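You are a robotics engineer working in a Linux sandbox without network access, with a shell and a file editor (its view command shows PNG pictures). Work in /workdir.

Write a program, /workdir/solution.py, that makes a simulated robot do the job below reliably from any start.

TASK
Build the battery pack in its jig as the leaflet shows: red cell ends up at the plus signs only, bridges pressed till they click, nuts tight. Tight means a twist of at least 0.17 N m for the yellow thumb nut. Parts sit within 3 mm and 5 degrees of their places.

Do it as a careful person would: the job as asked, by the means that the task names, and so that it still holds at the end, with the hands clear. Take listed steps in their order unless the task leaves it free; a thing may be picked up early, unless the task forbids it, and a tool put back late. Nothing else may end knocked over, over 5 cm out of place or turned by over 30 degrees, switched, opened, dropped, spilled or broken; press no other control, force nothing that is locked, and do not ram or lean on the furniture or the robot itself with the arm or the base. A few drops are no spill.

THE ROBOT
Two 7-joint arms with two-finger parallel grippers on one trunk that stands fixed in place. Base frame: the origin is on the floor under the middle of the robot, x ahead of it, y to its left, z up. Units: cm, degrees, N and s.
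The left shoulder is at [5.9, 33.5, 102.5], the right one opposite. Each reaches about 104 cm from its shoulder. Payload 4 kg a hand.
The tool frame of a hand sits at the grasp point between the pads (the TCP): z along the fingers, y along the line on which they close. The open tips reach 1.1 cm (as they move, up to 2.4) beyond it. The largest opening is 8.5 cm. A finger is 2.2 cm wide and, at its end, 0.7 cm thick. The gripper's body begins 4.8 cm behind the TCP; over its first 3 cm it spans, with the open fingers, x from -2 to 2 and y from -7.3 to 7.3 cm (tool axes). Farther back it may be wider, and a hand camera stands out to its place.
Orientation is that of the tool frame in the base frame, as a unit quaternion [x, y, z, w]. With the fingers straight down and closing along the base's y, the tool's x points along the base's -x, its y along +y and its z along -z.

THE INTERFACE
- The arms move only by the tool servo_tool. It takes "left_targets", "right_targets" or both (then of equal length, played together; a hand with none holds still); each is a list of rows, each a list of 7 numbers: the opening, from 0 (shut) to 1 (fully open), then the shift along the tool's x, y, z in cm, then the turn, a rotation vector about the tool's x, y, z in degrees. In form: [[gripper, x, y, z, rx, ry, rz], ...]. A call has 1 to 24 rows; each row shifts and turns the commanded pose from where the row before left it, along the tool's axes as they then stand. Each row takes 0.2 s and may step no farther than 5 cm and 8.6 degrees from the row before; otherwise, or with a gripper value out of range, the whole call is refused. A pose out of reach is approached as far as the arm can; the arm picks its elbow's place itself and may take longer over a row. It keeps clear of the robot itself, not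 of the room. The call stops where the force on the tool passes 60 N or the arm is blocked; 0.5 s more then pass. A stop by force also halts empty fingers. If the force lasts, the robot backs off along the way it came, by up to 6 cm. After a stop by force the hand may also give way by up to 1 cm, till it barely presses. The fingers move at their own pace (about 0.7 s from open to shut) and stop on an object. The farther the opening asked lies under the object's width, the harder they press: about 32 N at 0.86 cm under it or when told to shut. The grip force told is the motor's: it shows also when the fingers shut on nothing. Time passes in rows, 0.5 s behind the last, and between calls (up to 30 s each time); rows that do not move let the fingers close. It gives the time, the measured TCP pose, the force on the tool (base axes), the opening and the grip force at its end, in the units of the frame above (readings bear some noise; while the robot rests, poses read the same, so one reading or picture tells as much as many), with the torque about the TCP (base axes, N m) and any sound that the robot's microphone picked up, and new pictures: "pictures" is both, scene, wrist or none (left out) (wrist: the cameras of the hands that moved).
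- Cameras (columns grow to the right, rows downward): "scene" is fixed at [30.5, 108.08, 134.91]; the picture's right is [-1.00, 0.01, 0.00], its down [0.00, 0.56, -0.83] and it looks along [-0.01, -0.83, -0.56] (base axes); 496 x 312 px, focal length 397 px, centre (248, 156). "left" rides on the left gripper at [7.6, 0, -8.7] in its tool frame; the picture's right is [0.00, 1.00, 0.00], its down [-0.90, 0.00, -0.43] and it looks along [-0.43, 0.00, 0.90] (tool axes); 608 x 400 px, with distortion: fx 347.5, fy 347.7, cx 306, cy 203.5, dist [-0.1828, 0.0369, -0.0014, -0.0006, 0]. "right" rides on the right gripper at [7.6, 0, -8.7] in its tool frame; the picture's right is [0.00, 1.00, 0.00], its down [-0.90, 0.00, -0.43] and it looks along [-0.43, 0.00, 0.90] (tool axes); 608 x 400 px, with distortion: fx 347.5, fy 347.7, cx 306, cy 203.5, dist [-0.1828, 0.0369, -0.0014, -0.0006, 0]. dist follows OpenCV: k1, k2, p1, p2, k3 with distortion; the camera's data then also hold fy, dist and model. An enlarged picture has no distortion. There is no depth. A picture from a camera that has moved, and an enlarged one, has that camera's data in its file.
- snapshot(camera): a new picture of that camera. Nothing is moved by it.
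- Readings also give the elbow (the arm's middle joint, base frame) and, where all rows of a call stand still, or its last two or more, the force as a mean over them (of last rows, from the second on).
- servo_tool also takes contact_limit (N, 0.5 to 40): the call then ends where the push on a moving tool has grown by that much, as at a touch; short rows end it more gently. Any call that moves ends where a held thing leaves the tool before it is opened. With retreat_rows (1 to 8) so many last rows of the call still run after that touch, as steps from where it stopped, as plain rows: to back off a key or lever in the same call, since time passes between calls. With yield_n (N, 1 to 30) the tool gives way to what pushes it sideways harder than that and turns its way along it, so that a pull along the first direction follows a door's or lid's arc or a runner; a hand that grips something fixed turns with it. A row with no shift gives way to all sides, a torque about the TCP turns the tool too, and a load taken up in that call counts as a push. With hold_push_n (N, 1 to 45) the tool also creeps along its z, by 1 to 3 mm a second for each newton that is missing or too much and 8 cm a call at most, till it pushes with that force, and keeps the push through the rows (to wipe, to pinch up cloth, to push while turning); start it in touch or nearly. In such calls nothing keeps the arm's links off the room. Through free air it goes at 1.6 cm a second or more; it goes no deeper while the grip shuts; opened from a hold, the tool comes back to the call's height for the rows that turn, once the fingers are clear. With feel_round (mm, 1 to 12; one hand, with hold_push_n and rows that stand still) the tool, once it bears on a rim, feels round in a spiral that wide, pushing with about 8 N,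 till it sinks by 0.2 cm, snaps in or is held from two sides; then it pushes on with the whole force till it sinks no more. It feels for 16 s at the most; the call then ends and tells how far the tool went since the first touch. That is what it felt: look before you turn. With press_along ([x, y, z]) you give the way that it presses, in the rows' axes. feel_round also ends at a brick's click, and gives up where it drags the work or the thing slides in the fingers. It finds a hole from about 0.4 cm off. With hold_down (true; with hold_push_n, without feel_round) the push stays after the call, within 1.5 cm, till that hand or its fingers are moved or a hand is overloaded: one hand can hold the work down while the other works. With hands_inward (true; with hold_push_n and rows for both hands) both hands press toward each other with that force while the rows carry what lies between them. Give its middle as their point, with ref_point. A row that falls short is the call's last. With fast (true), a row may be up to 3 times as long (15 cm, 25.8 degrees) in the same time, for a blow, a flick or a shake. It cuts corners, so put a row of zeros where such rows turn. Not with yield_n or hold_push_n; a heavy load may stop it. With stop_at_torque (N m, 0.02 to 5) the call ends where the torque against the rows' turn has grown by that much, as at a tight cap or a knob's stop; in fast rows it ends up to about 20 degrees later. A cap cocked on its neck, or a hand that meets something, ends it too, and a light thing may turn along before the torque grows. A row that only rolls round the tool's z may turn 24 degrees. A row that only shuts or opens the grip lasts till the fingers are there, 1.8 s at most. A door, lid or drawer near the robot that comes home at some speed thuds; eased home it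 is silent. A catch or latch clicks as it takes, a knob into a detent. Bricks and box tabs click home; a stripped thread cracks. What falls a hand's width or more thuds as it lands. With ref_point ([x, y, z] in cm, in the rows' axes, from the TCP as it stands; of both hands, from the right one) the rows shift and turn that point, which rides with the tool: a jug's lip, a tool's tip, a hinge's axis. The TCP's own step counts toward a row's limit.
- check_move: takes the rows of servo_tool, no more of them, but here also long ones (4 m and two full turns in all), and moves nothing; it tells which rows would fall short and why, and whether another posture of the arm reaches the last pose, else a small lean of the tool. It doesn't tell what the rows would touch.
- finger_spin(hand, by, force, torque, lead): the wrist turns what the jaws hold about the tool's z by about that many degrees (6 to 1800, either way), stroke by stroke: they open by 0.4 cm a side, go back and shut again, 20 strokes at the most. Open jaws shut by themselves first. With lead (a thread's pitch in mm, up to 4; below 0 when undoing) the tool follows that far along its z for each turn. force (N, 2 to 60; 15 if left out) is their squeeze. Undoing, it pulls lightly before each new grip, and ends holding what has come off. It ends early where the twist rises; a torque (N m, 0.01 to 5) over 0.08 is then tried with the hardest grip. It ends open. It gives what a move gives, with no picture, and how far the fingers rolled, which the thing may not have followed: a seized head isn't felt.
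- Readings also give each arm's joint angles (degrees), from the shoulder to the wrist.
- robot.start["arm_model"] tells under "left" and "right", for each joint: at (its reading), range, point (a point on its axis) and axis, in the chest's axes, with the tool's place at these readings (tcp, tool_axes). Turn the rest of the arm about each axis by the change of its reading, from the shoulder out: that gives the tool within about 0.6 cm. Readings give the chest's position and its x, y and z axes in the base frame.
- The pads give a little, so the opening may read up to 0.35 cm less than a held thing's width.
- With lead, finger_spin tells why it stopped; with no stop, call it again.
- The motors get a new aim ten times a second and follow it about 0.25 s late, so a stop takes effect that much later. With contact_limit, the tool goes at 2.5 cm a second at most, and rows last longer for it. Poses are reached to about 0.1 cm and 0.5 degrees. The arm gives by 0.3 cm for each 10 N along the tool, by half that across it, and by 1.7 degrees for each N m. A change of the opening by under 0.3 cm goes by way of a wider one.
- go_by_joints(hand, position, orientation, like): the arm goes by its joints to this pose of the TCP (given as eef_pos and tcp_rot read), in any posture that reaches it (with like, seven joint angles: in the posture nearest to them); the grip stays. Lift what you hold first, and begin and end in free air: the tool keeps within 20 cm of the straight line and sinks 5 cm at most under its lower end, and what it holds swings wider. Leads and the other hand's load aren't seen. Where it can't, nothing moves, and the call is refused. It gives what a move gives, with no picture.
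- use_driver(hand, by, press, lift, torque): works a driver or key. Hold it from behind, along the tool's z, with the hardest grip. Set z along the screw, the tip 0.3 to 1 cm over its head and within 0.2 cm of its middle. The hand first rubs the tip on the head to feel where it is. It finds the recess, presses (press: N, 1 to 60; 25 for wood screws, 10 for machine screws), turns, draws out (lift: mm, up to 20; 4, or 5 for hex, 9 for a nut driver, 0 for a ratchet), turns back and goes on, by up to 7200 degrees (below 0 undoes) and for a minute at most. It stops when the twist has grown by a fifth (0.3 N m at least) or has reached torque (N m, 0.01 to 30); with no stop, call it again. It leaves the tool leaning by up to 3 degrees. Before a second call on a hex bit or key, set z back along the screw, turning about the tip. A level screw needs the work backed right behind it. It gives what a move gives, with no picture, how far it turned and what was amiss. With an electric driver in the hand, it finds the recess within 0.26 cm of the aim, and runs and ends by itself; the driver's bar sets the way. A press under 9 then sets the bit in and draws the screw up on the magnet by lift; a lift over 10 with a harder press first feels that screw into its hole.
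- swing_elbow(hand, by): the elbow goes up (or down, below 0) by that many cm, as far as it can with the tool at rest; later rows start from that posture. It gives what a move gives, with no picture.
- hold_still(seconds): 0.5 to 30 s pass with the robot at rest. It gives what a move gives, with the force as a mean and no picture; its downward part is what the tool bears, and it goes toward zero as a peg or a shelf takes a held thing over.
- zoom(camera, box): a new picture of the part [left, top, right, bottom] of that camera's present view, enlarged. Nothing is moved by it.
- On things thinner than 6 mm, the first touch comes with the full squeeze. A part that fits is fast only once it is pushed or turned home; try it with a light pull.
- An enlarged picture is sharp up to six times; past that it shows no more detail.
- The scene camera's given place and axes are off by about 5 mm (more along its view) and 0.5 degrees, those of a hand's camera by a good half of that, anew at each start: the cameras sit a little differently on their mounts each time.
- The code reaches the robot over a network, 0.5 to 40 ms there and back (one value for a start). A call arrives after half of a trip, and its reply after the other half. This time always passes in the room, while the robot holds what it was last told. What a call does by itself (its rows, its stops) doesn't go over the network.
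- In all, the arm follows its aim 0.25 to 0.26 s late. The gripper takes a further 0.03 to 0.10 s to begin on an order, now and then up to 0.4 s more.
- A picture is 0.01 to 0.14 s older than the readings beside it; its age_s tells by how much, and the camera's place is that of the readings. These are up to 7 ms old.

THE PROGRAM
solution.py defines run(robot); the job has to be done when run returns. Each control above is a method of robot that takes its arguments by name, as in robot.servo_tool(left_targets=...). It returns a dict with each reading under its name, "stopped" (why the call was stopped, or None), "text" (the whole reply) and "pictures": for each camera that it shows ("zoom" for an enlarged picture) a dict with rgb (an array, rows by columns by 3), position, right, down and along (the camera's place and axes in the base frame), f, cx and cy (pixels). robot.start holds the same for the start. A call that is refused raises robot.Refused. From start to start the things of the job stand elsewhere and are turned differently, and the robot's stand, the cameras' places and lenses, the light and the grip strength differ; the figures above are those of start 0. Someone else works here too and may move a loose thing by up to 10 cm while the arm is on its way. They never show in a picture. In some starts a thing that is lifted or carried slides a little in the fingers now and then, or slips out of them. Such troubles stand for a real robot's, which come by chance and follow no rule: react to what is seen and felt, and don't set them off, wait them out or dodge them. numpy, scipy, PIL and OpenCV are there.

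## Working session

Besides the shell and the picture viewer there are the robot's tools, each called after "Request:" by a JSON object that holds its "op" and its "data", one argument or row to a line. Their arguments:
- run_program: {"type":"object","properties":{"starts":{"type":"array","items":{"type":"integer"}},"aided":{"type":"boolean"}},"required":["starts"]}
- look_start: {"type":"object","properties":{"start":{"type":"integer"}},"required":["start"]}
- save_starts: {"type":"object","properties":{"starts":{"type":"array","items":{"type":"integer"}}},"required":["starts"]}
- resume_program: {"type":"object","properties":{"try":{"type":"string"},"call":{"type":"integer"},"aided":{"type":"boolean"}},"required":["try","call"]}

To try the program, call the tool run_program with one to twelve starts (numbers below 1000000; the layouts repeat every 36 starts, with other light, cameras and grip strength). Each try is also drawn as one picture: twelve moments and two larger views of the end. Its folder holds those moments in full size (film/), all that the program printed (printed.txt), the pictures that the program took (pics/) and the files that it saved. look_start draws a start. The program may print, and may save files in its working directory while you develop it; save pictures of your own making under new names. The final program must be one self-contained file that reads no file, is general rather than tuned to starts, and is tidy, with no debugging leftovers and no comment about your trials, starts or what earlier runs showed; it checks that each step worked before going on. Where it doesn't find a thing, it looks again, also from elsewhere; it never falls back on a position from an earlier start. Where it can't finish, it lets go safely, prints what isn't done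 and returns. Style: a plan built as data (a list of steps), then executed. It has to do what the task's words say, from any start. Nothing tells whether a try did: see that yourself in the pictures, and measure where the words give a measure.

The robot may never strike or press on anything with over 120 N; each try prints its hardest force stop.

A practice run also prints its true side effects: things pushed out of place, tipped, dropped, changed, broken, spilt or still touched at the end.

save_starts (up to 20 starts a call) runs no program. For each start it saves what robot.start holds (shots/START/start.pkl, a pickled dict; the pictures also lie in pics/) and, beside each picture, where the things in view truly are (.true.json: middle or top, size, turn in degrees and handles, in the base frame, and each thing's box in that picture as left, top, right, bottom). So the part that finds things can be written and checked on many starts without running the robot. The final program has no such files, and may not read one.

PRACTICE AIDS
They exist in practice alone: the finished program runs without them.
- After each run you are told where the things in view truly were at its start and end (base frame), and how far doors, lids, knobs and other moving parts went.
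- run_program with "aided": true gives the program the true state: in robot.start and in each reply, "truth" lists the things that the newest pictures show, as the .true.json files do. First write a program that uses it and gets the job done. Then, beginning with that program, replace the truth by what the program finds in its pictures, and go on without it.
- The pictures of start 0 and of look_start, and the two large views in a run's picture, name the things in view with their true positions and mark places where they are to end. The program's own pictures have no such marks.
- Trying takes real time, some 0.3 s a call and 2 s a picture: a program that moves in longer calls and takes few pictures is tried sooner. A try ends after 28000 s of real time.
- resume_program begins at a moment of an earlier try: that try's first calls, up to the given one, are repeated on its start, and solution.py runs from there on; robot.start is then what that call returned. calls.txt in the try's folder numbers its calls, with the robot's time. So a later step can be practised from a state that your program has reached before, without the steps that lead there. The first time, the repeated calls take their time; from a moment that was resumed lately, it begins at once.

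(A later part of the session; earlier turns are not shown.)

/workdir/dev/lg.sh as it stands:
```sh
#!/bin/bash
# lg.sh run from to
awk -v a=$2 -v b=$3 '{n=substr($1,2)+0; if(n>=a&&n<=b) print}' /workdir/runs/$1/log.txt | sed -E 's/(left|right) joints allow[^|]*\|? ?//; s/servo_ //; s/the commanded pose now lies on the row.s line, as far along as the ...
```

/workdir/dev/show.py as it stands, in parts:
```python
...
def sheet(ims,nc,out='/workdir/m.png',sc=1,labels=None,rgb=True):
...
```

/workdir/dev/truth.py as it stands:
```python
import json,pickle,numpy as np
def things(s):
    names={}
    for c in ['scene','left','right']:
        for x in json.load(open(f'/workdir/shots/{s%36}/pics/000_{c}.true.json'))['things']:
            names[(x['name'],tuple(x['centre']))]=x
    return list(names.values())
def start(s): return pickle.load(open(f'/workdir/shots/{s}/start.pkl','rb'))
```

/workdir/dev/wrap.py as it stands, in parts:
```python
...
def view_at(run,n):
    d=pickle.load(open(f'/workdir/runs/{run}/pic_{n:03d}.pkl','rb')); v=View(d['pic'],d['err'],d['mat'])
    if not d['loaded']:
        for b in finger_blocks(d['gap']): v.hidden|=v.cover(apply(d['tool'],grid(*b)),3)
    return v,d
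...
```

```bash
cd /workdir; cat > /tmp/v.py <<'E'
import sys; sys.path.insert(0,'/workdir/dev')
from wrap import *; from show import sheet
import glob
run='040_start160'
ims=[];lab=[]
for n in (292,299,318,326,334,362,369,376):
    v,d=view_at(run,n); ims.append(v.rgb[60:400,130:480]); lab.append(n)
sheet(ims,4,labels=lab,sc=1.2)
E
python /tmp/v.py; cat src/15_parts.py; ls runs/040_start160 | grep -E 'pic_(5[5-9]|6[0-3])|state'
```

```text
# ---------------------------------------------------------------- the things, as measured

PITCH = 2.3
POCKETS = PITCH * (np.arange(6) - 2.5)
POSTS = np.array([-7.9, 7.9])
RACK_HOLES = 2.8 * (np.arange(6) - 2.5)
PLUS = np.arange(6) % 2 == 0
SIGN_Y, SIGN_Z = 1.55, 3.65
POST_TIP, SLEEVE_TOP, RACK_FLOOR, MAT_THICKNESS = 10.9, 7.0, 0.4, 0.2


def circle(radius, z, x=0.0, count=24):
    """Points on a level circle, each with its outward direction."""
    out = np.array([bearing(360 * (i + 0.5) / count) for i in range(count)])
    return np.hstack([out * radius + (x, 0, z), out])


def rectangle(length, width, z, step=0.4):
    """Points on a level rectangle, each with its outward direction."""
    def spread(size):
        count = max(round(size / step), 2)
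        return (np.arange(count) + 0.5) * size / count - size / 2
    return np.array([(x, s * width / 2, z, 0, s, 0) for s in (-1, 1) for x in spread(length)]
                    + [(s * length / 2, y, z, s, 0, 0) for s in (-1, 1) for y in spread(width)])


def grid(*axes):
    return np.array(list(itertools.product(*map(np.atleast_1d, axes))), float)


@dataclass(eq=False)
class Shape:
    """A kind of thing. Its axes sit in its middle, z up as it stands; a cell's z points to its red end."""
    name: str
    size: tuple
    colours: tuple
    count: int = 1
    round: bool = False
    body: tuple = None       # the heights between which its outline holds
    marks: tuple = ()        # holes and prints on its end faces
    grip_z: float = 0.0      # how far down the pads come
    side: tuple = None       # the turn that lays it on its side or stands it on end

    def extent(self, turn):
        """Its size along the table's axes when it is turned so."""
        return np.abs(turn[:3, :3]) @ self.size

    def rim(self, z, step=0.4):
        length, width, _ = self.size
        return circle(width / 2, z, count=round(7 / step)) if self.round else rectangle(length, width, z, step)

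    @cached_property
    def spins(self):
        """The turns about its z that leave it looking the same."""
        return [flat(0, 0, 0, yaw) for yaw in (range(0, 360, 15) if self.round else (0, 180))]

    @cached_property
    def corners(self):
        """Points whose hull is its outline from any side."""
        x, y, _ = np.array(self.size) / 2
        low, high = self.body
        body = [circle(y, z)[:, :3] if self.round else grid((-x, x), (-y, y), z) for z in (low, high)]
        return np.vstack(body + [mark[::2, :3] for mark in self.marks if not low <= mark[0, 2] <= high])

    @cached_property
    def surface(self):
        length, width, height = self.size
        step = 0.45 if length < 9 else 0.7
        top = grid(np.arange(step - length / 2, length / 2 - step / 2, step), (-width / 5, width / 5), height / 2)
        levels = np.linspace(-height / 2, height / 2, math.ceil(height / step) + 1)
        return np.vstack([top, *(self.rim(z, step)[:, :3] for z in levels)])


def holes(radius, z, places):
    return tuple(circle(radius, z, x) for x in places)


CELL = Shape("cell", (1.78, 1.78, 6.5), ("purple", "red"), 6, True, (-3.21, 3.15),
             (circle(0.37, 3.25), circle(0.69, -3.25)), 1.2, (0, 90, 0))
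SPACER = Shape("spacer", (18.0, 4.0, 1.0), ("pale",), 1, False, (-0.5, 0.5),
               holes(0.96, 0.5, POCKETS) + holes(0.34, 0.5, POSTS), -0.25, (0, 90, 0))
BRIDGE = Shape("bridge", (4.25, 1.94, 1.5), ("orange",), 3, False, (-0.34, 0.63),
               (rectangle(3.0, 0.56, 0.75, 0.3), *holes(0.72, -0.65, (-1.15, 1.15))), -0.1, (90, 0, 0))
HOOD = Shape("hood", (17.94, 3.97, 1.8), ("teal",), 1, False, (-0.87, 0.9),
             (*holes(0.31, 0.9, POSTS), *holes(0.48, -0.87, POSTS), rectangle(14.0, 2.35, -0.87)), -0.45, (0, 90, 0))
NUT = Shape("nut", (2.21, 2.21, 1.4), ("yellow",), 2, True, (-0.34, 0.7),
            (circle(0.3, 0.7), circle(0.3, -0.7), circle(0.7, -0.7)), -0.35, (0, 90, 0))
RACK = Shape("rack", (17.4, 4.0, 2.0), ("pale",), 1, False, (-1.0, 1.0), holes(1.02, 1.0, RACK_HOLES))
BASE = Shape("base", (18.0, 4.0, SIGN_Z), ("dark",))
BOARD = Shape("leaflet's board", (42.0, 29.7, 0.1), ("pale",), 1, False, (-0.05, 0.05))
JIG = Shape("jig", (21.0, 6.6, 2.2), ("wood",))
pic_561.pkl
pic_564.pkl
pic_567.pkl
pic_570.pkl
pic_573.pkl
pic_576.pkl
pic_579.pkl
pic_587.pkl
pic_596.pkl
pic_599.pkl
pic_607.pkl
pic_616.pkl
pic_619.pkl
pic_626.pkl
pic_633.pkl
pic_636.pkl
pic_639.pkl
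state_0_stepprepare.pkl
state_105_step3.pkl
state_125_step4.pkl
state_145_step5.pkl
state_166_step6.pkl
state_201_step7.pkl
state_212_trouble.pkl
state_250_step8.pkl
state_261_trouble.pkl
state_299_step9.pkl
state_340_trouble.pkl
state_381_trouble.pkl
state_424_trouble.pkl
state_43_step0.pkl
state_468_trouble.pkl
state_512_trouble.pkl
state_553_trouble.pkl
state_555_trouble.pkl
state_633_step10.pkl
state_64_step1.pkl
state_653_step11.pkl
state_737_step12.pkl
state_823_stepwithdraw.pkl
state_84_step2.pkl
```

View /workdir/m.png

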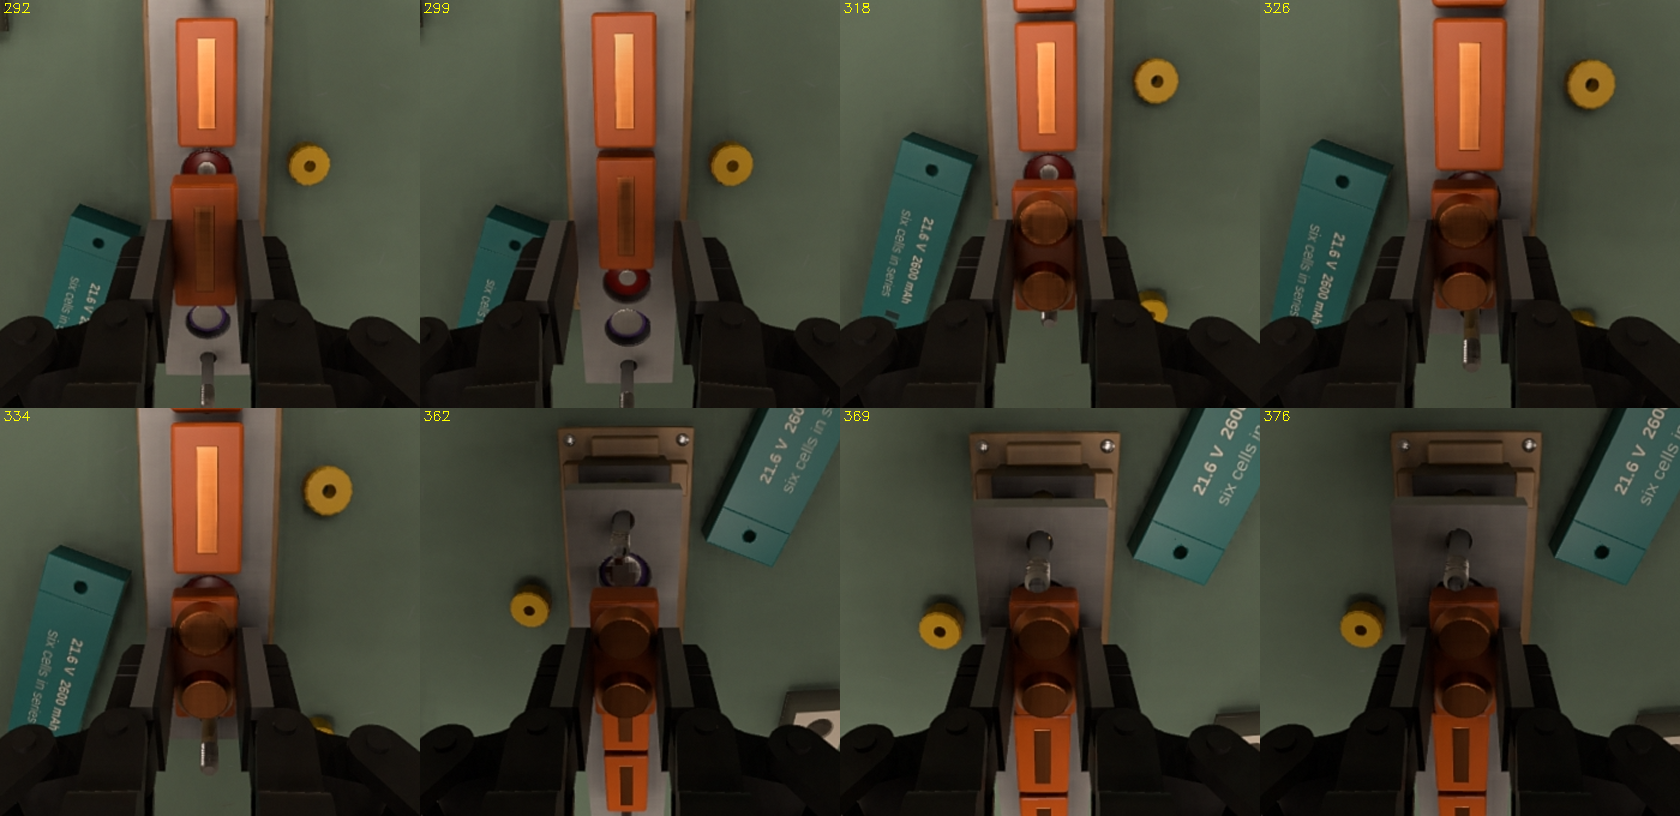

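```bash
cd /workdir; dev/lg.sh 040_start160 250 312 | cut -c1-250; cat src/43_stray.py src/70_looking.py
```

```text
[250 387s] snapshot left pic 57
[250 387s] SEATED 0.95 [0.08 0.01 0.09]
[250 387s] DONE 7 real 410 [[-36,15,15,82,-4,83,5],[47,58,31,50,-13,72,-72]]
[251 396s] approach>travel l 20 [77.3,2.68,82.55] F [0.6,0.2,0.2] g 5.57 0.0 
[253 397s] approach>follow_part>look snapshot left pic 58
[254 399s] approach l 3 {cl: 6} [78.13,2.41,78.72] F [-0.3,0.9,1.0] g 5.57 0.0 
[256 400s] approach>follow_part>look snapshot left pic 59
[257 401s] take l 2 [78.25,2.45,78.17] F [-0.3,0.7,0.0] g 5.57 0.1 
[258 403s] take l 4 {cl: 4} [78.53,2.19,76.9] F [0.9,0.1,-0.4] g 5.57 0.1 
[259 404s] take>grip l 1 [78.55,2.21,76.99] F [-0.2,0.1,0.3] g 4.28 24.7 
[260 405s] take l 3 [78.5,2.16,79.47] F [0.3,0.5,0.1] g 4.28 24.6 
[261 408s] put>travel l 10 [75.79,16.27,79.45] F [0.3,-0.2,0.1] g 0.0 20.5 stopped in row 10 : the held thing left the tool; the commanded pose is now the measured one
[261 408s] PRINT Trouble: the bridge slipped out of the fingers.
[261 408s] TROUBLE the bridge slipped out of the fingers
[262 409s] recover>grip l 1 [75.8,16.26,79.47] F [0.2,0.0,-0.4] g 0.0 20.4 
[263 410s] recover l 3 [75.17,16.74,85.39] F [-0.1,0.1,-0.2] g 0.0 20.2 
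[264 413s] recover r hold_s 0 {seconds: 2} [34.99,-64.03,108.2] F [-0.9,0.4,0.1] g 2.9 0.0 
[265 415s] recover>hunt>tour>view_at>travel l 6 [76.82,15.97,99.31] F [0.6,-0.7,-0.3] g 8.54 0.1 
[267 416s] recover>hunt>tour>view_at snapshot left pic 60
[268 420s] recover>hunt>examine>views_round>view_at>travel l 15 [73.33,11.14,88.67] F [-0.6,0.6,-0.6] g 8.54 0.1 
[270 421s] recover>hunt>examine>views_round>view_at snapshot left pic 61
[271 424s] recover>hunt>examine>views_round>view_at>travel l 12 [76.41,11.88,89.01] F [-0.4,0.0,0.6] g 8.54 0.1 
[273 425s] recover>hunt>examine>views_round>view_at snapshot left pic 62
[274 427s] recover>hunt>examine>views_round>view_at>travel l 10 [77.04,15.11,89.12] F [0.1,0.0,0.0] g 8.54 0.0 
[276 428s] recover>hunt>examine>views_round>view_at snapshot left pic 63
[277 431s] recover>hunt>examine>views_round>view_at>travel l 12 [74.81,17.02,88.62] F [-0.2,0.3,0.5] g 8.54 0.0 
[279 432s] recover>hunt>examine>views_round>view_at snapshot left pic 64
[279 432s] AFTER DROP bridge [75.79 16.27 79.45] [] lacks 0
[280 435s] approach>travel l 7 [75.36,12.89,83.48] F [-0.3,-0.4,0.1] g 3.28 0.0 
[282 436s] approach>follow_part>look snapshot left pic 65
[283 439s] approach l 3 {cl: 6} [75.8,13.22,79.24] F [-0.1,-0.6,-0.6] g 3.28 0.0 
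[285 440s] approach>follow_part>look snapshot left pic 66
[286 441s] take l 2 [75.82,13.43,78.61] F [0.0,0.1,0.2] g 3.28 0.0 
[287 442s] take l 4 {cl: 4} [75.93,13.32,77.36] F [0.6,0.0,0.0] g 3.28 0.0 
[288 443s] take>grip l 1 [75.94,13.32,77.38] F [0.6,0.8,0.7] g 2.05 24.5 
[289 444s] take l 3 [75.96,13.38,79.82] F [0.0,0.4,-0.5] g 2.05 25.3 
[290 449s] put>travel l 20 [61.31,-3.01,87.88] F [0.2,-0.1,-0.1] g 1.98 24.9 
[292 450s] put>check_grip snapshot left pic 67
[292 450s] LOAD slid bridge pitch 7 fit [-0. 0.04 -0.28] turn -0.0 e 0.86 true None None
[292 450s] LOAD full bridge pitch 7 fit [-0.06 0.04 -0.12] turn 4.1 e 0.86 true None None
[293 451s] put l 2 {cl: 4} [61.35,-2.98,86.92] F [-0.1,-0.3,-0.5] g 1.98 24.5 
[294 452s] put l 2 {cl: 4} [61.51,-2.89,86.4] F [-0.1,-1.2,0.2] g 1.98 24.9 
[295 454s] put l 8 {cl: 4} [61.42,-3.02,85.42] F [0.7,0.6,0.5] g 1.98 24.8 heard: snap | stopped in row 7 : TOUCH; 
[296 455s] let_go>grip l 1 [61.42,-3.03,85.41] F [-0.1,0.4,0.4] g 3.01 0.0 
[297 456s] let_go l 2 [61.31,-3.13,87.33] F [0.1,0.0,-0.1] g 3.01 0.0 
[299 457s] snapshot left pic 68
[299 457s] SEATED 0.91 [ 0.07 -0.04 0.17]
[299 457s] DONE 8 real 476 [[-36,15,15,82,-4,83,5],[45,57,24,49,-14,75,-73]]
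[300 470s] approach>travel l 17 [68.99,14.53,82.23] F [-0.5,-0.1,-0.5] g 5.57 0.0 
[302 471s] approach>follow_part>look snapshot left pic 69
[303 474s] approach l 3 {cl: 6} [68.34,12.98,78.58] F [0.2,-0.1,-0.6] g 5.57 0.1 
[305 475s] approach>follow_part>look snapshot left pic 70
[306 479s] approach>travel l 19 [66.86,11.84,83.32] F [-0.5,0.0,0.0] g 3.27 0.1 
[308 480s] approach>follow_part>look snapshot left pic 71
[309 483s] approach l 3 {cl: 6} [67.18,11.28,79.23] F [0.3,-0.1,1.0] g 3.27 0.0 
[311 484s] approach>follow_part>look snapshot left pic 72
[312 485s] take l 2 [67.21,11.28,78.57] F [-0.7,0.4,0.5] g 3.27 0.1 

# ---------------------------------------------------------------- measuring a thing that lies anyhow

COMPASS = np.array([bearing(angle)[:2] for angle in range(0, 360, 15)])
ANY_TURN = Rotation.random(1500, 0).as_matrix()


class Patch:
    """A patch of a thing's colours in a picture: how far it reaches each way, and how sure that is."""

    def __init__(self, view, pixels):
        self.view, self.middle = view, pixels.mean(0)
        reach = pixels @ COMPASS.T
        beyond = pixels[reach.argmax(0)] + 4 * COMPASS
        self.reach = reach.max(0) + 0.5
        self.cut = ~view.shows(beyond)
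        self.bare = view.sample(np.float32(view.mask(TABLE)), beyond) > 0.5

    def misses(self, points):
        """The centimetres by which the outline of the points lies outside the patch; less where it may be covered."""
        out = (self.view.project(points) @ COMPASS.T).max(-2) - self.reach
        return out * np.where(out < 0, 1.0, np.where(self.cut, 0.0, 0.3 + 0.7 * self.bare)) / self.view.scale(
            points.reshape(-1, 3)[0])


def patches(view, shape, level):
    """The patches that are big enough to be a good part of such a thing."""
    mask = cv2.morphologyEx(np.uint8(view.mask(shape.colours) & ~view.hidden), cv2.MORPH_OPEN, np.ones((3, 3)))
    count, labels = cv2.connectedComponents(cv2.dilate(mask, np.ones((3, 3))))
    for label in range(1, count):
        own = (labels == label) & (mask > 0)
        patch = Patch(view, np.argwhere(own)[:, ::-1])
        area = own.sum() / view.scale(view.ground(patch.middle, level + 1)[0]) ** 2
        if 0.2 < area / (max(shape.size) * sorted(shape.size)[1]) < 4 and (own & view.mask(shape.colours[:1])).any():
            yield patch


def crossing(views, pixels):
    """The point nearest to the rays of these pixels."""
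    rays = [unit(view.ground(pixel, 0.0)[0] - view.eye) for view, pixel in zip(views, pixels)]
    across = [np.eye(3) - np.outer(ray, ray) for ray in rays]
    return np.linalg.solve(sum(across), sum(A @ view.eye for A, view in zip(across, views)))


def fit_anyhow(shape, seen):
    """The pose that fits a thing's patches in several pictures, first by outline, then by edges, and its merit."""
    def misses(points):
        return np.concatenate([patch.misses(points) for patch in seen], -1)

    def moved(x):
        return pose(middle + x[:3], rot(x[3:] * 100 / max(shape.size)) @ start)

    def merit(T, edges):
        red = [patch.view.test(apply(T, ring(0.6, 3.0)), ("red",))[1].mean() for patch in seen if shape is CELL]
        outline = np.minimum(np.abs(misses(apply(T, shape.corners))), 0.3).mean()
        detail = np.mean([len(visible_edges(shape, apply(inverse(T), view.eye))[0]) for view in views])
        return edges - outline + (0.3 * (np.mean(red) - 1) if red else 0.15 * math.log(detail / 100))

    views, guesses = [patch.view for patch in seen], []
    middle = crossing(views, [patch.middle for patch in seen])
    rough = np.abs(misses(shape.corners @ ANY_TURN.transpose(0, 2, 1) + middle)).mean(1)
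    over = pose(UP * sum(shape.body), END_OVER_END)
    for start in ANY_TURN[rough.argsort()[:12]]:
        T = moved(least_squares(lambda x: np.append(misses(apply(moved(x), shape.corners)), 0.01 * x), np.zeros(6),
                                loss="soft_l1", f_scale=0.06, max_nfev=30).x)
        for guess in (T, T @ over, squared(T), squared(T @ over)):
            if all(np.abs((old @ spin - guess)[:3]).max() > 0.15 for old in guesses for spin in shape.spins):
                guesses.append(guess)
    fits = [fit_edges(views, shape, guess, (0.5, 0.5, 0.5, 20, 20, 20)) for guess in guesses]
    T, edges = max(fits, key=lambda fit: merit(*fit))
    T = T @ over if shape is SPACER and T[2, 2] < 0 else T
    return T @ flat(0, 0, 0, shape.round * heading(-T[2, :3])), merit(T, edges)

# ---------------------------------------------------------------- getting about and looking

TABLE_GUESS, SETTLING_TIME = 74.2, 0.5
OVERVIEWS = ((38, 22, 120), (42, 45, 120), (52, 10, 118), (27, 8, 120))
# the hand's turn from the outward direction, its outward lean, its distance, and how far aside it looks
BASE_VIEWS = ((60, 0, 34, 7), (115, 26, 27, -6), (180, 4, 29, 5), (245, 26, 34, -8), (300, 0, 27, 6))
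CRUISING_HEIGHTS, CARRYING_HEIGHTS = (8.0, 12.5, 17.0, 23.0, 30.0), (3.2, 5.0)


class Looker:
    """Moves the hands through free air and learns the bench from their cameras."""

    def __init__(self, robot):
        self.robot = robot
        self.arms = [Arm(robot, side) for side in ("right", "left")]
        self.bench = None

    def picture(self, arm):
        arm.note(self.robot.hold_still(seconds=SETTLING_TIME))
        view = View(self.robot.snapshot(camera=arm.side)["pictures"][arm.side], arm.camera_error, arm.mat_colour)
        arm.mat_colour = view.mat
        if not arm.load:
            for block in finger_blocks(arm.gap):
                view.hidden |= view.cover(apply(arm.tool, grid(*block)), 3)
        return view

    def look(self, arm):
        return self.bench.observe(self.picture(arm))

    def raised(self, arm, room, T, gap, height):
        """T, lifted till the hand and its load are that high over the table."""
        lowest = room.round_hand(T, gap)[1].min()
        if arm.load:
            lowest = min(lowest, apply(T, arm.load.surface())[:, 2].min() - room.level)
        return arm.within_reach(shifted(T, UP * max(height - lowest, 0)))

    def travel(self, arm, goal, gap=None):
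        """Go to a pose by the lowest way that clears everything. The other hand makes room first."""
        for other in self.arms:
            if other is not arm and np.linalg.norm(other.aim[:3, 3] - other.park[:3, 3]) > 5 and goal is not arm.park:
                self.travel(other, other.park)
        if not arm.load:
            arm.keep_posture()
        room, width = Room(self.bench), max(arm.gap, gap or 0)
        ends = min(room.on_the_way(arm, T, width) for T in (arm.aim, goal))

        def spare(corners, wanted):
            route = [corners[0], *arm.route(corners)]
            poses = [T for A, B in zip(route, route[1:]) for T in line(A, B, 1.6, 9)]
            return min((room.on_the_way(arm, T, width) - wanted - 0.5 * (not arm.reaches(T, -0.3, 175)) for T in poses),
                       default=0.0)

        best = -math.inf, None
        for height in CARRYING_HEIGHTS * bool(arm.load) + CRUISING_HEIGHTS:
            up, over = (self.raised(arm, room, T, width, height) for T in (arm.aim, goal))
            least = min(spare([up, over], 1.5), *(spare(leg, min(ends, 0.6) - 0.15)
                                                  for leg in ([arm.aim, up], [over, goal])))
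            best = max(best, (least, (up, over, goal)), key=lambda way: way[0])
            if least >= 0:
                break
        if best[0] < -1.0:
            raise Trouble(f"no free way for the {arm.side} hand")
        arm.go(*best[1], gap=gap)

    def view_of(self, arm, target, turn, lean, distance, aside=0.0):
        """A pose in reach and in free air from which the hand's camera sees the target, or None."""
        outward, room = heading(target - arm.shoulder), Room(self.bench)
        upright_view = arm.viewpoint(target + aside * bearing(outward + turn + 90), outward + turn, distance)
        too_near = arm.overreach(upright_view)[1] > 0
        for degrees in range(0, -30, -4) if too_near and not lean else (*range(lean, 62, 4), -lean, -0.7 * lean):
            T = turned(upright_view, -degrees * bearing(outward + 90), target)
            if (arm.reaches(T, 1.0, 140) and room.on_the_way(arm, T, MAX_GAP) > 2.5
                    and room.round_hand(T, MAX_GAP)[1].min() > CRUISING_HEIGHTS[0]):
                return T
        return None

    def find_base(self):
        """Look down on the table from high up till the base is found and its signs are read."""
        views, places = [], grid(np.arange(20, 100, BASE_REST.step), np.arange(-60, 70, BASE_REST.step), TABLE_GUESS)
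        surroundings = Probe(ring(12.5, 0, 16), ("mat",), 0.4)
        for x, y, z in OVERVIEWS:
            for arm in self.arms:
                arm.go(arm.within_reach(pose((x, y * arm.outward, z), tool_turn(20 * arm.outward))))
                views.append(self.picture(arm))
                if arm is self.arms[0]:
                    arm.go(arm.park)
            on_mat = places[agreement(views, surroundings, places[:, None] + surroundings.points) > 0.9]
            for _, guess in spot(views, BASE_REST, on_mat, 0.4)[:2]:
                self.bench = Bench(guess)
                self.bench.find_leaflet(views + [View(self.robot.start["pictures"]["scene"])])
                T = self.view_of(arm, guess[:3, 3] + UP * SIGN_Z, BASE_VIEWS[0][0] * arm.outward, 0, 36)
                if T is not None:
                    self.travel(arm, T)
                    base = match_signs(self.picture(arm), guess)
                    if base is not None:
                        self.bench.base = base
                        return list(zip(self.arms * len(OVERVIEWS), views))
                    self.travel(arm, arm.park)
            arm.go(arm.park)
        raise Trouble("the base was not found")

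    def read_signs(self, arm):
        """Look at the base from several sides. Gives the views, and what they show of its signs."""
        views, sightings = [], []
        for shift in (0, 25):
            for turn, lean, distance, aside in BASE_VIEWS:
                target = self.bench.base[:3, 3] + UP * SIGN_Z
                T = self.view_of(arm, target, (turn + shift) * arm.outward, lean, distance, aside)
                if T is None:
                    continue
                self.travel(arm, T)
                views.append(self.picture(arm))
                base = match_signs(views[-1], self.bench.base)
                if base is not None and turn_between(base, self.bench.base) < 20:
                    numbers, pixels = sign_middles(views[-1], base)
                    if len(numbers) > 4:
                        sightings.append((views[-1], numbers, pixels))
            if len(sightings) > 3:
                break
        if len(sightings) < 3:
            raise Trouble(f"the {arm.side} camera can't read the signs on the base")
        return [(arm, view) for view in views], sightings

    def survey(self):
        """Measure the base together with the cameras' mounts, then find the leaflet and the loose parts."""
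        views, sightings = self.find_base(), []
        for arm in reversed(self.arms):
            more, signs = self.read_signs(arm)
            views, sightings = more + views, [signs, *sightings]
        for arm, found in zip(self.arms, adjust(self.bench.base, sightings)):
            arm.base, arm.camera_error = found
        self.bench.base = between(self.arms[0].base, self.arms[1].base, 0.5)
        for arm, view in views:
            view.correct(arm.camera_error)
        views = [view for _, view in views]
        self.bench.find_leaflet(views)
        self.bench.measure_leaflet(views)
        for view in views:
            self.bench.observe(view)

    def view_at(self, place, turns, distance):
        """A picture of a place from the first of these sides that a hand can get to, or None."""
        arms = sorted(self.arms, key=lambda arm: gap_xy(place, arm.shoulder) + 0.3 * gap_xy(place, arm.aim[:3, 3]))
        for arm, turn in itertools.product(arms, turns):
            T = self.view_of(arm, place, turn, 0, distance)
            if T is not None:
                self.travel(arm, T, MAX_GAP)
                return self.picture(arm)
        return None

    def views_round(self, place):
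        """Close pictures of a place from up to four sides."""
        for turns in ((75, 100, 50), (150, 130, 170), (215, 235, 195), (290, 265, 310)):
            view = self.view_at(place, turns, 25)
            if view:
                yield view

    def tour(self, near):
        """Pictures of the whole bench, first round a given place."""
        places = apply(self.bench.base, [(0, 0, 0), *(r * bearing(a + r) for r in (20, 38) for a in range(0, 360, 60))])
        if near is not None:
            places = [(*near[:2], self.bench.level), *sorted(places, key=lambda place: gap_xy(place, near))]
        for turns, distance in (((180, 120, 240, 70, 290), 36), ((70, 290, 120, 240, 180), 27)):
            for place in map(np.array, places):
                view = self.view_at(place, turns, distance)
                if view:
                    yield view

    def examine(self, shape, place):
        """The part near a place, however it lies, measured from several sides; or None."""
        seen = []
        for view in self.views_round(place):
            off = {patch: np.linalg.norm(patch.middle - view.project(place)) / view.scale(place)
                   for patch in self.bench.unexplained(view, shape)}
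            seen += [patch for patch in off if off[patch] == min(off.values()) < 5 + max(shape.size) / 4]
        eyes = [patch.view.eye - place for patch in seen]
        if any(angle_between(a, b) > 12 for a, b in itertools.combinations(eyes, 2)):
            T, merit = fit_anyhow(shape, seen)
            if merit > 0.35:
                return Part(shape, T, 10.0)
        return None

    def hunt(self, shape, near=None):
        """Look over the bench till a missing part of this shape is found. True if it is."""
        bench, examined = self.bench, []
        for view in self.tour(near):
            known = list(bench.loose)
            new = [part for part in bench.observe(view) if part.shape is shape and part not in known]
            bench.loose = [part for part in bench.loose if part not in new]
            clues = [(part.place, part) for part in new] + [
                (view.ground(patch.middle, bench.level + 1.5)[0], None) for patch in bench.unexplained(view, shape)]
            for place, spotted in clues:
                fresh = all(gap_xy(place, old) > 3 for old in examined)
                if fresh and gap_xy(place, bench.base[:3, 3]) < WORK_RADIUS + 10:
                    examined.append(place)
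                    part = self.examine(shape, place) or spotted
                    if part:
                        bench.loose = [old for old in bench.loose if old.shape is RACK or not old.overlaps(part)]
                        bench.loose.append(part)
                        return True
        return False
```

```bash
cd /workdir; cat src/40_fit.py src/41_spot.py src/50_bench.py
```

```text
# ---------------------------------------------------------------- measuring a thing by its edges

PROFILE_STEP = 0.5


def visible_edges(shape, eye):
    """Points on the edges that show from an eye in the shape's own axes, and each edge's direction."""
    found = []
    for z, face_shows in zip(shape.body, (eye[2] < shape.body[0], eye[2] > shape.body[1])):
        rim = shape.rim(z, 0.25 if shape.size[0] < 9 else 0.5)
        side_shows = ((eye - rim[:, :3]) * rim[:, 3:]).sum(1) > 0
        found.append(rim[face_shows ^ side_shows if shape is CELL else face_shows | side_shows])
    found += [mark for mark in shape.marks if (eye[2] - mark[0, 2]) * mark[0, 2] > 0]
    found = np.vstack(found)
    points, directions = found[:, :3], np.cross(UP, found[:, 3:])
    radius, away = shape.size[0] / 2, np.hypot(*eye[:2])
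    if shape.round and away > 2 * radius:
        heights = np.arange(shape.body[0] + 0.3, shape.body[1] - 0.2, 0.35)
        flanks = [radius * bearing(heading(eye) + s * math.degrees(math.acos(radius / away))) + UP * z
                  for s in (-1, 1) for z in heights]
        points, directions = np.vstack([points, flanks]), np.vstack([directions, [UP] * len(flanks)])
    return points, directions


def edge_profiles(view, pixels, normals, reach):
    """How strongly the colour changes along each normal: for choosing an edge, and for placing it."""
    steps = np.arange(-reach - 1, reach + 2) * PROFILE_STEP
    colours = view.sample(view.even, pixels[:, None] + steps[:, None] * normals[:, None])
    logs = np.log(colours + 0.08)
    change = logs[:, 2:] - logs[:, :-2]
    strength = np.linalg.norm(change - 0.6 * change.mean(-1, keepdims=True), axis=-1)
    return strength / (strength + 0.06), np.linalg.norm(colours[:, 2:] - colours[:, :-2], axis=-1)


def best_on_grid(strength, slopes, spread):
    """The move within the spread that lays the most edges onto changes of colour."""
    pixels_moved = np.percentile(np.abs(slopes), 90, axis=0) * spread
    counts = np.clip(np.rint(pixels_moved / 1.2), 0, 9).astype(int)
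    moves = grid(*(np.arange(-n, n + 1) * s / max(n, 1) for n, s in zip(counts, spread)))
    slack = 1 + 2 * round(np.max(pixels_moved / np.maximum(counts, 1)) * 0.5 / PROFILE_STEP - 0.5)
    strength = cv2.dilate(strength, np.ones((1, max(slack, 1)), np.uint8))
    last = strength.shape[1] - 1
    index = np.clip(np.rint(moves @ slopes.T / PROFILE_STEP) + last // 2, 0, last).astype(int)
    scores = strength[np.arange(len(slopes)), index].mean(1) - 0.01 * ((moves / spread) ** 2).sum(1)
    return moves[scores.argmax()]


def edge_offsets(strength, sharpness, doubt):
    """Pixels from each point to its edge, and how much that edge counts."""
    steps = (np.arange(strength.shape[1]) - strength.shape[1] // 2) * PROFILE_STEP
    peaks = (sharpness[:, 1:-1] >= sharpness[:, :-2]) & (sharpness[:, 1:-1] > sharpness[:, 2:])
    merit = peaks * strength[:, 1:-1] ** 2 * np.exp(-0.5 * (steps[1:-1] / doubt) ** 2)
    rows, at = np.arange(len(merit)), merit.argmax(1) + 1
    before, peak, after = (sharpness[rows, at + i] for i in (-1, 0, 1))
    between = np.clip(0.5 * (after - before) / np.maximum(2 * peak - before - after, 1e-6), -0.5, 0.5)
    return steps[at] + between * PROFILE_STEP, (merit.max(1) > 0) * np.clip(strength[rows, at] * 3 - 0.6, 0, 1)


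def edges_in(view, shape, T, nudged, floor):
    """The pixels and normals of the edges that show at a pose, and how far they move toward each nudged pose."""
    points, directions = visible_edges(shape, apply(inverse(T), view.eye))
    shown = view.shows(view.project(apply(T, points))) & (apply(T, points)[:, 2] > floor)
    points, directions = points[shown], directions[shown]
    pixels = view.project(apply(T, points))
    normals = unit(view.project(apply(T, points + 0.01 * directions)) - pixels)[:, ::-1] * (1, -1)
    return pixels, normals, np.array([((view.project(apply(N, points)) - pixels) * normals).sum(1) for N in nudged]).T


def fit_edges(views, shape, guess, spread, frame=None, floor=-math.inf):
    """The pose near a guess that fits the pictures, and the share of its edges that are found there.

    The spread tells how far it may shift and turn along each axis of the frame. Nothing shows below the floor.
    """
    frame = pose(guess[:3, 3]) if frame is None else frame
    free = np.flatnonzero(spread)
    spread = np.array(spread, float)[free]

    def moved(x):
        full = np.zeros(6)
        full[free] = x
        return frame @ pose(full[:3], rot(full[3:])) @ inverse(frame) @ guess

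    def profiles(reach):
        found = [edge_profiles(view, *edges[:2], reach) for view, edges in zip(views, shown) if len(edges[0])]
        return [np.vstack(kind) for kind in zip(*found)]

    x = np.zeros(len(free))
    for doubt in (None if len(free) < 5 else 4.0, 3.0, 2.0, 1.5, 1.2):
        shown = [edges_in(view, shape, moved(x), [moved(x + step) for step in 0.01 * np.eye(len(x))], floor)
                 for view in views]
        slopes = np.vstack([edges[2] for edges in shown]) / 0.01
        if len(slopes) < 12:
            return guess, 0.0
        if doubt is None:
            reach = math.ceil(min((np.abs(slopes) @ spread).max(), 80) / PROFILE_STEP)
            x = best_on_grid(profiles(reach)[0], slopes, spread)
            continue
        offsets, trust = edge_offsets(*profiles(round(5 * doubt)), doubt)
        step, prior = np.zeros(len(x)), np.diag(4 / spread ** 2)
        for _ in range(4):
            weights = trust / (1 + ((offsets - slopes @ step) / (0.45 * doubt)) ** 2)
            step = np.linalg.solve(slopes.T * weights @ slopes + prior, slopes.T * weights @ offsets - prior @ x)
        x = x + step
    near = max(1.2, 0.06 * views[0].scale(guess[:3, 3]))
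    return moved(x), float(np.mean(trust * (np.abs(offsets - slopes @ step) < near)))

# ---------------------------------------------------------------- spotting things by their colours

TABLE = ("mat", "wood")
END_OVER_END = rot((180, 0, 0))


@dataclass
class Probe:
    """Points round a thing, counted from the table under it, that show some colours or lack them."""
    points: np.ndarray
    colours: tuple
    share: float = 1.0
    shown: bool = True


@dataclass
class Rest:
    """A way in which a thing can stand or lie on the table, and what is then seen of it."""
    shape: Shape
    turn: np.ndarray
    height: float
    step: float
    yaws: np.ndarray
    probes: list


def border(length, width, z, step):
    return rectangle(length, width, z, step)[:, :3]


def ring(radius, z, count=10):
    return circle(radius, z, count=count)[:, :3]


def bar_rest(shape, *more):
    length, width, z = shape.size
    return Rest(shape, np.eye(3), z / 2, 0.5, np.arange(0, 180, 3.0), [
        Probe(grid((-8, -3, 3, 8), (-1.5, 1.5), z), shape.colours, 0.8),
        Probe(border(length - 1, width - 1, z, 1.2), shape.colours),
        Probe(border(length + 1.4, width + 1.4, z, 1.2), shape.colours, shown=False),
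        Probe(border(length + 3, width + 3, z / 2, 2.0), TABLE, 0.45), *more])


RESTS = [
    Rest(CELL, np.eye(3), 3.25, 0.25, np.zeros(1), [
        Probe(ring(0.63, 6.5), ("red",), 0.8), Probe(ring(1.5, 6.3), ("red",), shown=False),
        Probe(grid(0, 0, (1, 2, 3, 4, 5)), TABLE, 0.8, False)]),
    Rest(CELL, END_OVER_END, 3.25, 0.15, np.zeros(1), [
        Probe(ring(0.82, 6.8, 14), ("purple",), 0.85), Probe(ring(0.4, 6.8), ("purple", "red"), shown=False),
        Probe(grid(0, 0, (3, 4, 5)), TABLE, 0.8, False)]),
    Rest(BRIDGE, np.eye(3), 0.75, 0.3, np.arange(0, 180, 10.0), [
        Probe(border(3.6, 1.3, 1.4, 0.8), ("orange",)), Probe(border(5.4, 3.1, 1.1, 0.8), ("orange",), shown=False),
        Probe(border(6.6, 4.4, 0.5, 1.2), TABLE, 0.45)]),
    Rest(NUT, np.eye(3), 0.7, 0.25, np.zeros(1), [
        Probe(ring(0.75, 1.4), ("yellow",)), Probe(ring(1.7, 1.1, 14), ("yellow",), shown=False),
        Probe(ring(2.3, 0.5, 14), TABLE, 0.45)]),
    bar_rest(SPACER, Probe(grid(POCKETS, (-0.3, 0.3), 0.7), ("pale",), 0.6, False)),
    bar_rest(HOOD),
    bar_rest(RACK),
]
BASE_REST = Rest(BASE, np.eye(3), 0.0, 0.7, np.arange(0, 180, 4.0), [
    Probe(grid((-8, 0, 8), (-1.5, 1.5), 2), ("mat", "teal", "pale"), 0.7, False),
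    Probe(border(26, 12, 0, 3.0), ("mat",), 0.6), Probe(border(16.6, 2.4, SIGN_Z, 1.0), ("dark", "red"), 0.5),
    Probe(border(19.6, 5.6, 1.0, 1.2), ("mat",), shown=False), Probe(border(22.6, 8.2, 0.3, 1.2), ("mat",), 0.9)])

BOARD_ON_LEAFLET = pose((0, 0, 0.45), rot((60, 0, 0))) @ pose((0, BOARD.size[1] / 2, 0))


def board(across, up):
    """Points on the leaflet's slanting board; the leaflet's origin is under the middle of its lower edge."""
    return apply(BOARD_ON_LEAFLET, grid(across, up, 0) - (0, BOARD.size[1] / 2, 0))


LEAFLET_REST = Rest(None, np.eye(3), 0.0, 1.5, np.arange(0, 360, 4.0), [
    Probe(board((-19, -7, 7, 19), (1.5, 9)), ("pale",), 0.75),
    Probe(grid(np.arange(-20, 21, 4), (-1.5, -3), 0), TABLE, 0.85),
    Probe(board(np.arange(-20, 21, 2), 1.0), ("pale",)),
    Probe(board((-20, 20), np.arange(1, 29, 2)), ("pale",)),
    Probe(board((-22.5, 22.5), np.arange(0, 12, 1.5)), ("pale",), shown=False),
    Probe(board(np.arange(-18, 19, 4), np.arange(3, 29, 4)), TABLE, shown=False)])


def agreement(views, probe, clouds):
    """How well the views bear out the probe at each of its placings, from 0 to 1."""
    seen, hits = np.sum([view.test(clouds, probe.colours) for view in views], axis=(0, -1))
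    share = (hits if probe.shown else seen - hits) / np.maximum(seen, 0.6 * len(probe.points))
    return np.minimum(share / probe.share, 1) * (0.95 + 0.05 * share)


def spot(views, rest, places, least=0.5, yaws=None):
    """The scores and poses, best first and well apart, of the places at which the views show this rest."""
    yaws = rest.yaws if yaws is None else yaws
    turns = np.array([rot(UP * yaw).T for yaw in yaws])
    at, turn = np.divmod(np.arange(len(places) * len(turns)), len(turns))
    scores = np.ones(len(at))
    for probe in rest.probes:
        scores *= agreement(views, probe, places[at, None] + (probe.points @ turns)[turn])
        at, turn, scores = (a[scores >= least] for a in (at, turn, scores))
    found = []
    while len(scores):
        best = scores.argmax()
        away, off = np.linalg.norm(places[at] - places[at[best]], axis=1), wrap(yaws[turn] - yaws[turn[best]])
        alike = (away < 1.5) & (np.abs(off) < 25) & (scores > 0.96 * scores[best])
        found.append((scores[best], flat(*places[at[alike]].mean(0), yaws[turn[best]] + off[alike].mean())))
        at, turn, scores = (a[away > max(1.5, 0.6 * np.abs(rest.probes[0].points[:, 0]).max())]
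                            for a in (at, turn, scores))
    return found


def likely_places(view, rest, level, middle, radius):
    """Places on the table over which the view shows the rest's first colour."""
    first = rest.probes[0]
    width = 1 + 2 * round(0.6 * view.focal[0] / max(view.eye[2] - level, 10))
    mask = cv2.morphologyEx(np.uint8(view.mask(first.colours) & ~view.hidden), cv2.MORPH_OPEN, np.ones((2, 2)))
    pixels = np.argwhere(cv2.dilate(mask, np.ones((width, width)))[::2, ::2])[:, ::-1] * 2
    if not len(pixels):
        return np.zeros((0, 3))
    places = view.ground(pixels, level + first.points[:, 2].mean())[:, :2]
    places = places[np.linalg.norm(places - middle[:2], axis=1) < radius]
    places = np.unique(np.rint(places / rest.step) @ (1, 1j)) * rest.step
    return np.column_stack([places.real, places.imag, np.full(len(places), level)])

# ---------------------------------------------------------------- what is where on the bench

WORK_RADIUS = 52.0
MAP_SIZE = 130, 180
MAP = grid(np.arange(MAP_SIZE[0]), np.arange(MAP_SIZE[1]) - 90, 0)
LEAFLET_SURFACE = np.vstack([board(np.linspace(-21, 21, 29), np.linspace(0, 29.7, 30)),
                             grid((-21, 21), np.arange(20), 0.1),
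                             *(grid(np.linspace(-21, 21, 15), 14.85 + 4.45 * s, 26.5 * (1 - s))
                               for s in np.linspace(0, 1, 10))])
POST_SURFACE = np.vstack([circle(0.5 if z < SLEEVE_TOP else 0.3, z, x, 8)[:, :3]
                          for x in POSTS for z in np.arange(POST_TIP, SIGN_Z, -0.4)])


@dataclass(eq=False)
class Part:
    """A thing and its pose; sharpness is the pixels to a centimetre at which that was measured."""
    shape: Shape
    pose: np.ndarray
    sharpness: float = 0.0

    @property
    def place(self):
        return self.pose[:3, 3]

    def surface(self):
        return apply(self.pose, self.shape.surface)

    def update(self, seen):
        self.pose = min((seen.pose @ spin for spin in self.shape.spins), key=lambda T: turn_between(T, self.pose))
        self.sharpness = seen.sharpness

    def in_view(self, view):
        return view.shows(view.project(self.surface())).mean()

    def overlaps(self, other):
        inner = apply(inverse(self.pose), other.place + 0.6 * (other.surface() - other.place))
        return (np.abs(inner) < np.array(self.shape.size) / 2).all(1).any()

    def gap_to(self, other):
        return np.linalg.norm(self.surface()[:, None] - other.surface(), axis=2).min()

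    def stands_on(self, point, margin=0.0):
        """Whether the point lies over or under this upright thing."""
        return (np.abs(apply(inverse(self.pose), point)[:2]) < np.array(self.shape.size[:2]) / 2 + margin).all()


class Bench:
    """The base, the leaflet, the loose parts and the fitted ones, as last seen."""

    def __init__(self, base):
        self.base = base
        self.leaflet = None
        self.loose, self.fitted = [], []
        self.mat_seen = np.zeros(len(MAP), bool)

    @property
    def level(self):
        return self.base[2, 3]

    def all_of(self, shape):
        return [part for part in self.loose if part.shape is shape]

    def lacks(self, shape):
        return shape.count - sum(part.shape is shape for part in self.loose + self.fitted)

    def askew(self, part):
        """Whether it lies in some other way than standing on the table or in the rack."""
        return abs(part.pose[2, 2]) < 0.995 or part.place[2] - part.shape.size[2] / 2 > self.level + RACK_FLOOR + 0.3

    def on_mat(self, points):
        index = np.rint(points[:, :2] - MAP[0, :2]).astype(int)
        return self.mat_seen.reshape(MAP_SIZE)[tuple(index.clip(0, np.array(MAP_SIZE) - 1).T)].all()

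    def jig(self):
        return Part(JIG, self.base @ pose(UP * JIG.size[2] / 2))

    def obstacles(self, but=None):
        """Points on everything that a hand must keep off."""
        parts = [self.jig(), Part(BASE, self.base @ pose(UP * SIGN_Z / 2)), *self.loose, *self.fitted]
        points = [apply(self.base, POST_SURFACE), *(part.surface() for part in parts if part is not but)]
        return np.vstack(points if self.leaflet is None else [*points, apply(self.leaflet, LEAFLET_SURFACE)])

    def find_leaflet(self, views):
        if self.leaflet is None:
            steps = np.arange(-36, 37, LEAFLET_REST.step)
            found = spot(views, LEAFLET_REST, self.base[:3, 3] + grid(steps, steps, 0), 0.25)
            self.leaflet = found[0][1] if found else None
        if self.leaflet is not None:
            steps = np.arange(-3, 3.1, 0.4)
            found = spot(views, LEAFLET_REST, self.leaflet[:3, 3] + grid(steps, steps, 0), 0.25,
                         heading(self.leaflet[:3, 0]) + np.arange(-5, 5.1, 1.0))
            self.leaflet = found[0][1] if found else self.leaflet

    def measure_leaflet(self, views):
        if self.leaflet is not None:
            T, edges = fit_edges(views, BOARD, self.leaflet @ BOARD_ON_LEAFLET, (2, 2, 0, 0, 0, 4), self.leaflet)
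            self.leaflet = T @ inverse(BOARD_ON_LEAFLET) if edges > 0.6 else self.leaflet

    def measure(self, view, shape, guess, slack):
        """The part near a guess, fitted to its edges, and the share of them that is found."""
        under = flat(*guess[:2, 3], self.level, heading(guess[:3, 0]))
        round_it = apply(under, border(*np.add(shape.size[:2], 1), 0, 0.5))
        wood, mat = (view.test(round_it, (colour,))[1].sum() for colour in ("wood", "mat"))
        racked = shape is CELL and upright(guess) and any(rack.stands_on(guess[:3, 3]) for rack in self.all_of(RACK))
        foot = self.level + (RACK_FLOOR if racked else -MAT_THICKNESS * (wood > 4 * mat + 3))
        level = squared(guess)
        drop = level[2, 3] - shape.extent(level)[2] / 2 - foot
        if abs(drop) < 0.45 and turn_between(level, guess) < 5:
            guess = shifted(level, -UP * drop)
        floor = self.level + RACK.size[2] + 0.3 if racked else -math.inf
        turn = 0.0 if shape.round and abs(guess[2, 2]) > 0.995 else math.degrees(2 * slack / max(shape.size))
        T, edges = fit_edges([view], shape, guess, (slack, slack, 0, 0, 0, turn), floor=floor)
        return Part(shape, T, view.scale(T[:3, 3]) * edges * Part(shape, T).in_view(view)), edges

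    def sightings(self, view, shapes):
        """The loose parts of these shapes in a picture; no two of them claim the same pixels."""
        def mistaken(new):
            own = view.cover(new.surface()) & view.mask(new.shape.colours)
            return (own & fitted).sum() > 0.3 * own.sum()

        fitted = np.any([view.hidden] + [view.cover(part.surface(), 1)
                                         for part in self.fitted if part.shape in shapes], 0)
        candidates = [(1.0, *self.measure(view, part.shape, part.pose, max(0.4, 3 / part.sharpness)))
                      for part in self.loose if part.shape in shapes and part.in_view(view) > 0.4]
        for rest in (rest for rest in RESTS if rest.shape in shapes):
            places = likely_places(view, rest, self.level, self.base[:3, 3], WORK_RADIUS)
            for score, spotted in spot([view], rest, places)[:3 * rest.shape.count]:
                part, edges = self.measure(view, rest.shape, spotted @ pose(UP * rest.height, rest.turn), 0.6)
                if (edges > 0.65 and part.in_view(view) > 0.93 and not self.jig().stands_on(part.place)
                        and not mistaken(part)):
                    candidates.append((0.8 + 0.2 * score, part, edges))
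        found, claimed = [], np.zeros_like(view.hidden)
        for _, part, edges in sorted(candidates, key=lambda c: -c[0] * c[2]):
            covered = view.cover(part.surface()) & ~view.hidden
            if edges > 0.52 and claimed[covered].mean() < 0.6 and (
                    edges > 0.7 or view.mask(part.shape.colours)[covered].mean() > 0.25):
                found.append(part)
                claimed |= covered
        return found

    def vanished(self, view, part):
        """Whether the picture shows the bare table where the part should be."""
        inner = part.place + 0.7 * (part.surface() - part.place)
        (seen, bare), (_, own) = view.test(inner, TABLE), view.test(inner, part.shape.colours)
        return view.scale(part.place) > 6 and seen.mean() > 0.6 and (bare.sum() - 3 * own.sum()) > 0.65 * seen.sum()

    def hide_leaflet(self, view):
        """Leave the leaflet's drawings out of a picture, but not the parts that stand before them."""
        if self.leaflet is not None:
            covered = view.cover(apply(self.leaflet, LEAFLET_SURFACE))
            for part in self.loose:
                if (apply(inverse(self.leaflet), (view.eye, part.place)) @ BOARD_ON_LEAFLET[:3, 2] > 0).all():
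                    covered &= ~view.cover(part.surface(), 2)
            view.hidden |= covered

    def unexplained(self, view, shape):
        """The patches of a shape's colours that no known thing accounts for."""
        self.hide_leaflet(view)
        for part in self.loose + self.fitted:
            if part.shape.colours == shape.colours:
                view.hidden |= view.cover(part.surface(), 2)
        return list(patches(view, shape, self.level))

    def observe(self, view):
        """Bring the loose parts up to date with a picture. Gives those that it shows."""
        self.hide_leaflet(view)
        self.mat_seen |= view.test(MAP + UP * self.level, ("mat",))[1]
        shown = []
        for alike in ((RACK, SPACER), (HOOD,), (CELL,), (BRIDGE,), (NUT,)):
            wanted = [shape for shape in alike if sum(part.shape is shape for part in self.fitted) < shape.count]
            for new in self.sightings(view, wanted):
                rivals = [part for part in self.loose if part.shape in alike and part not in shown
                          and new.overlaps(part)]
                known = next((part for part in rivals if part.shape is new.shape), None)
                if known is None:
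                    self.loose.append(new)
                elif new.sharpness > 0.8 * known.sharpness or gap_xy(known.place, new.place) > 6 / new.sharpness:
                    known.update(new)
                self.loose = [part for part in self.loose if part is known or part not in rivals]
                shown.append(known or new)
        self.loose = [part for part in self.loose if part in shown or not self.vanished(view, part)]
        return shown
```

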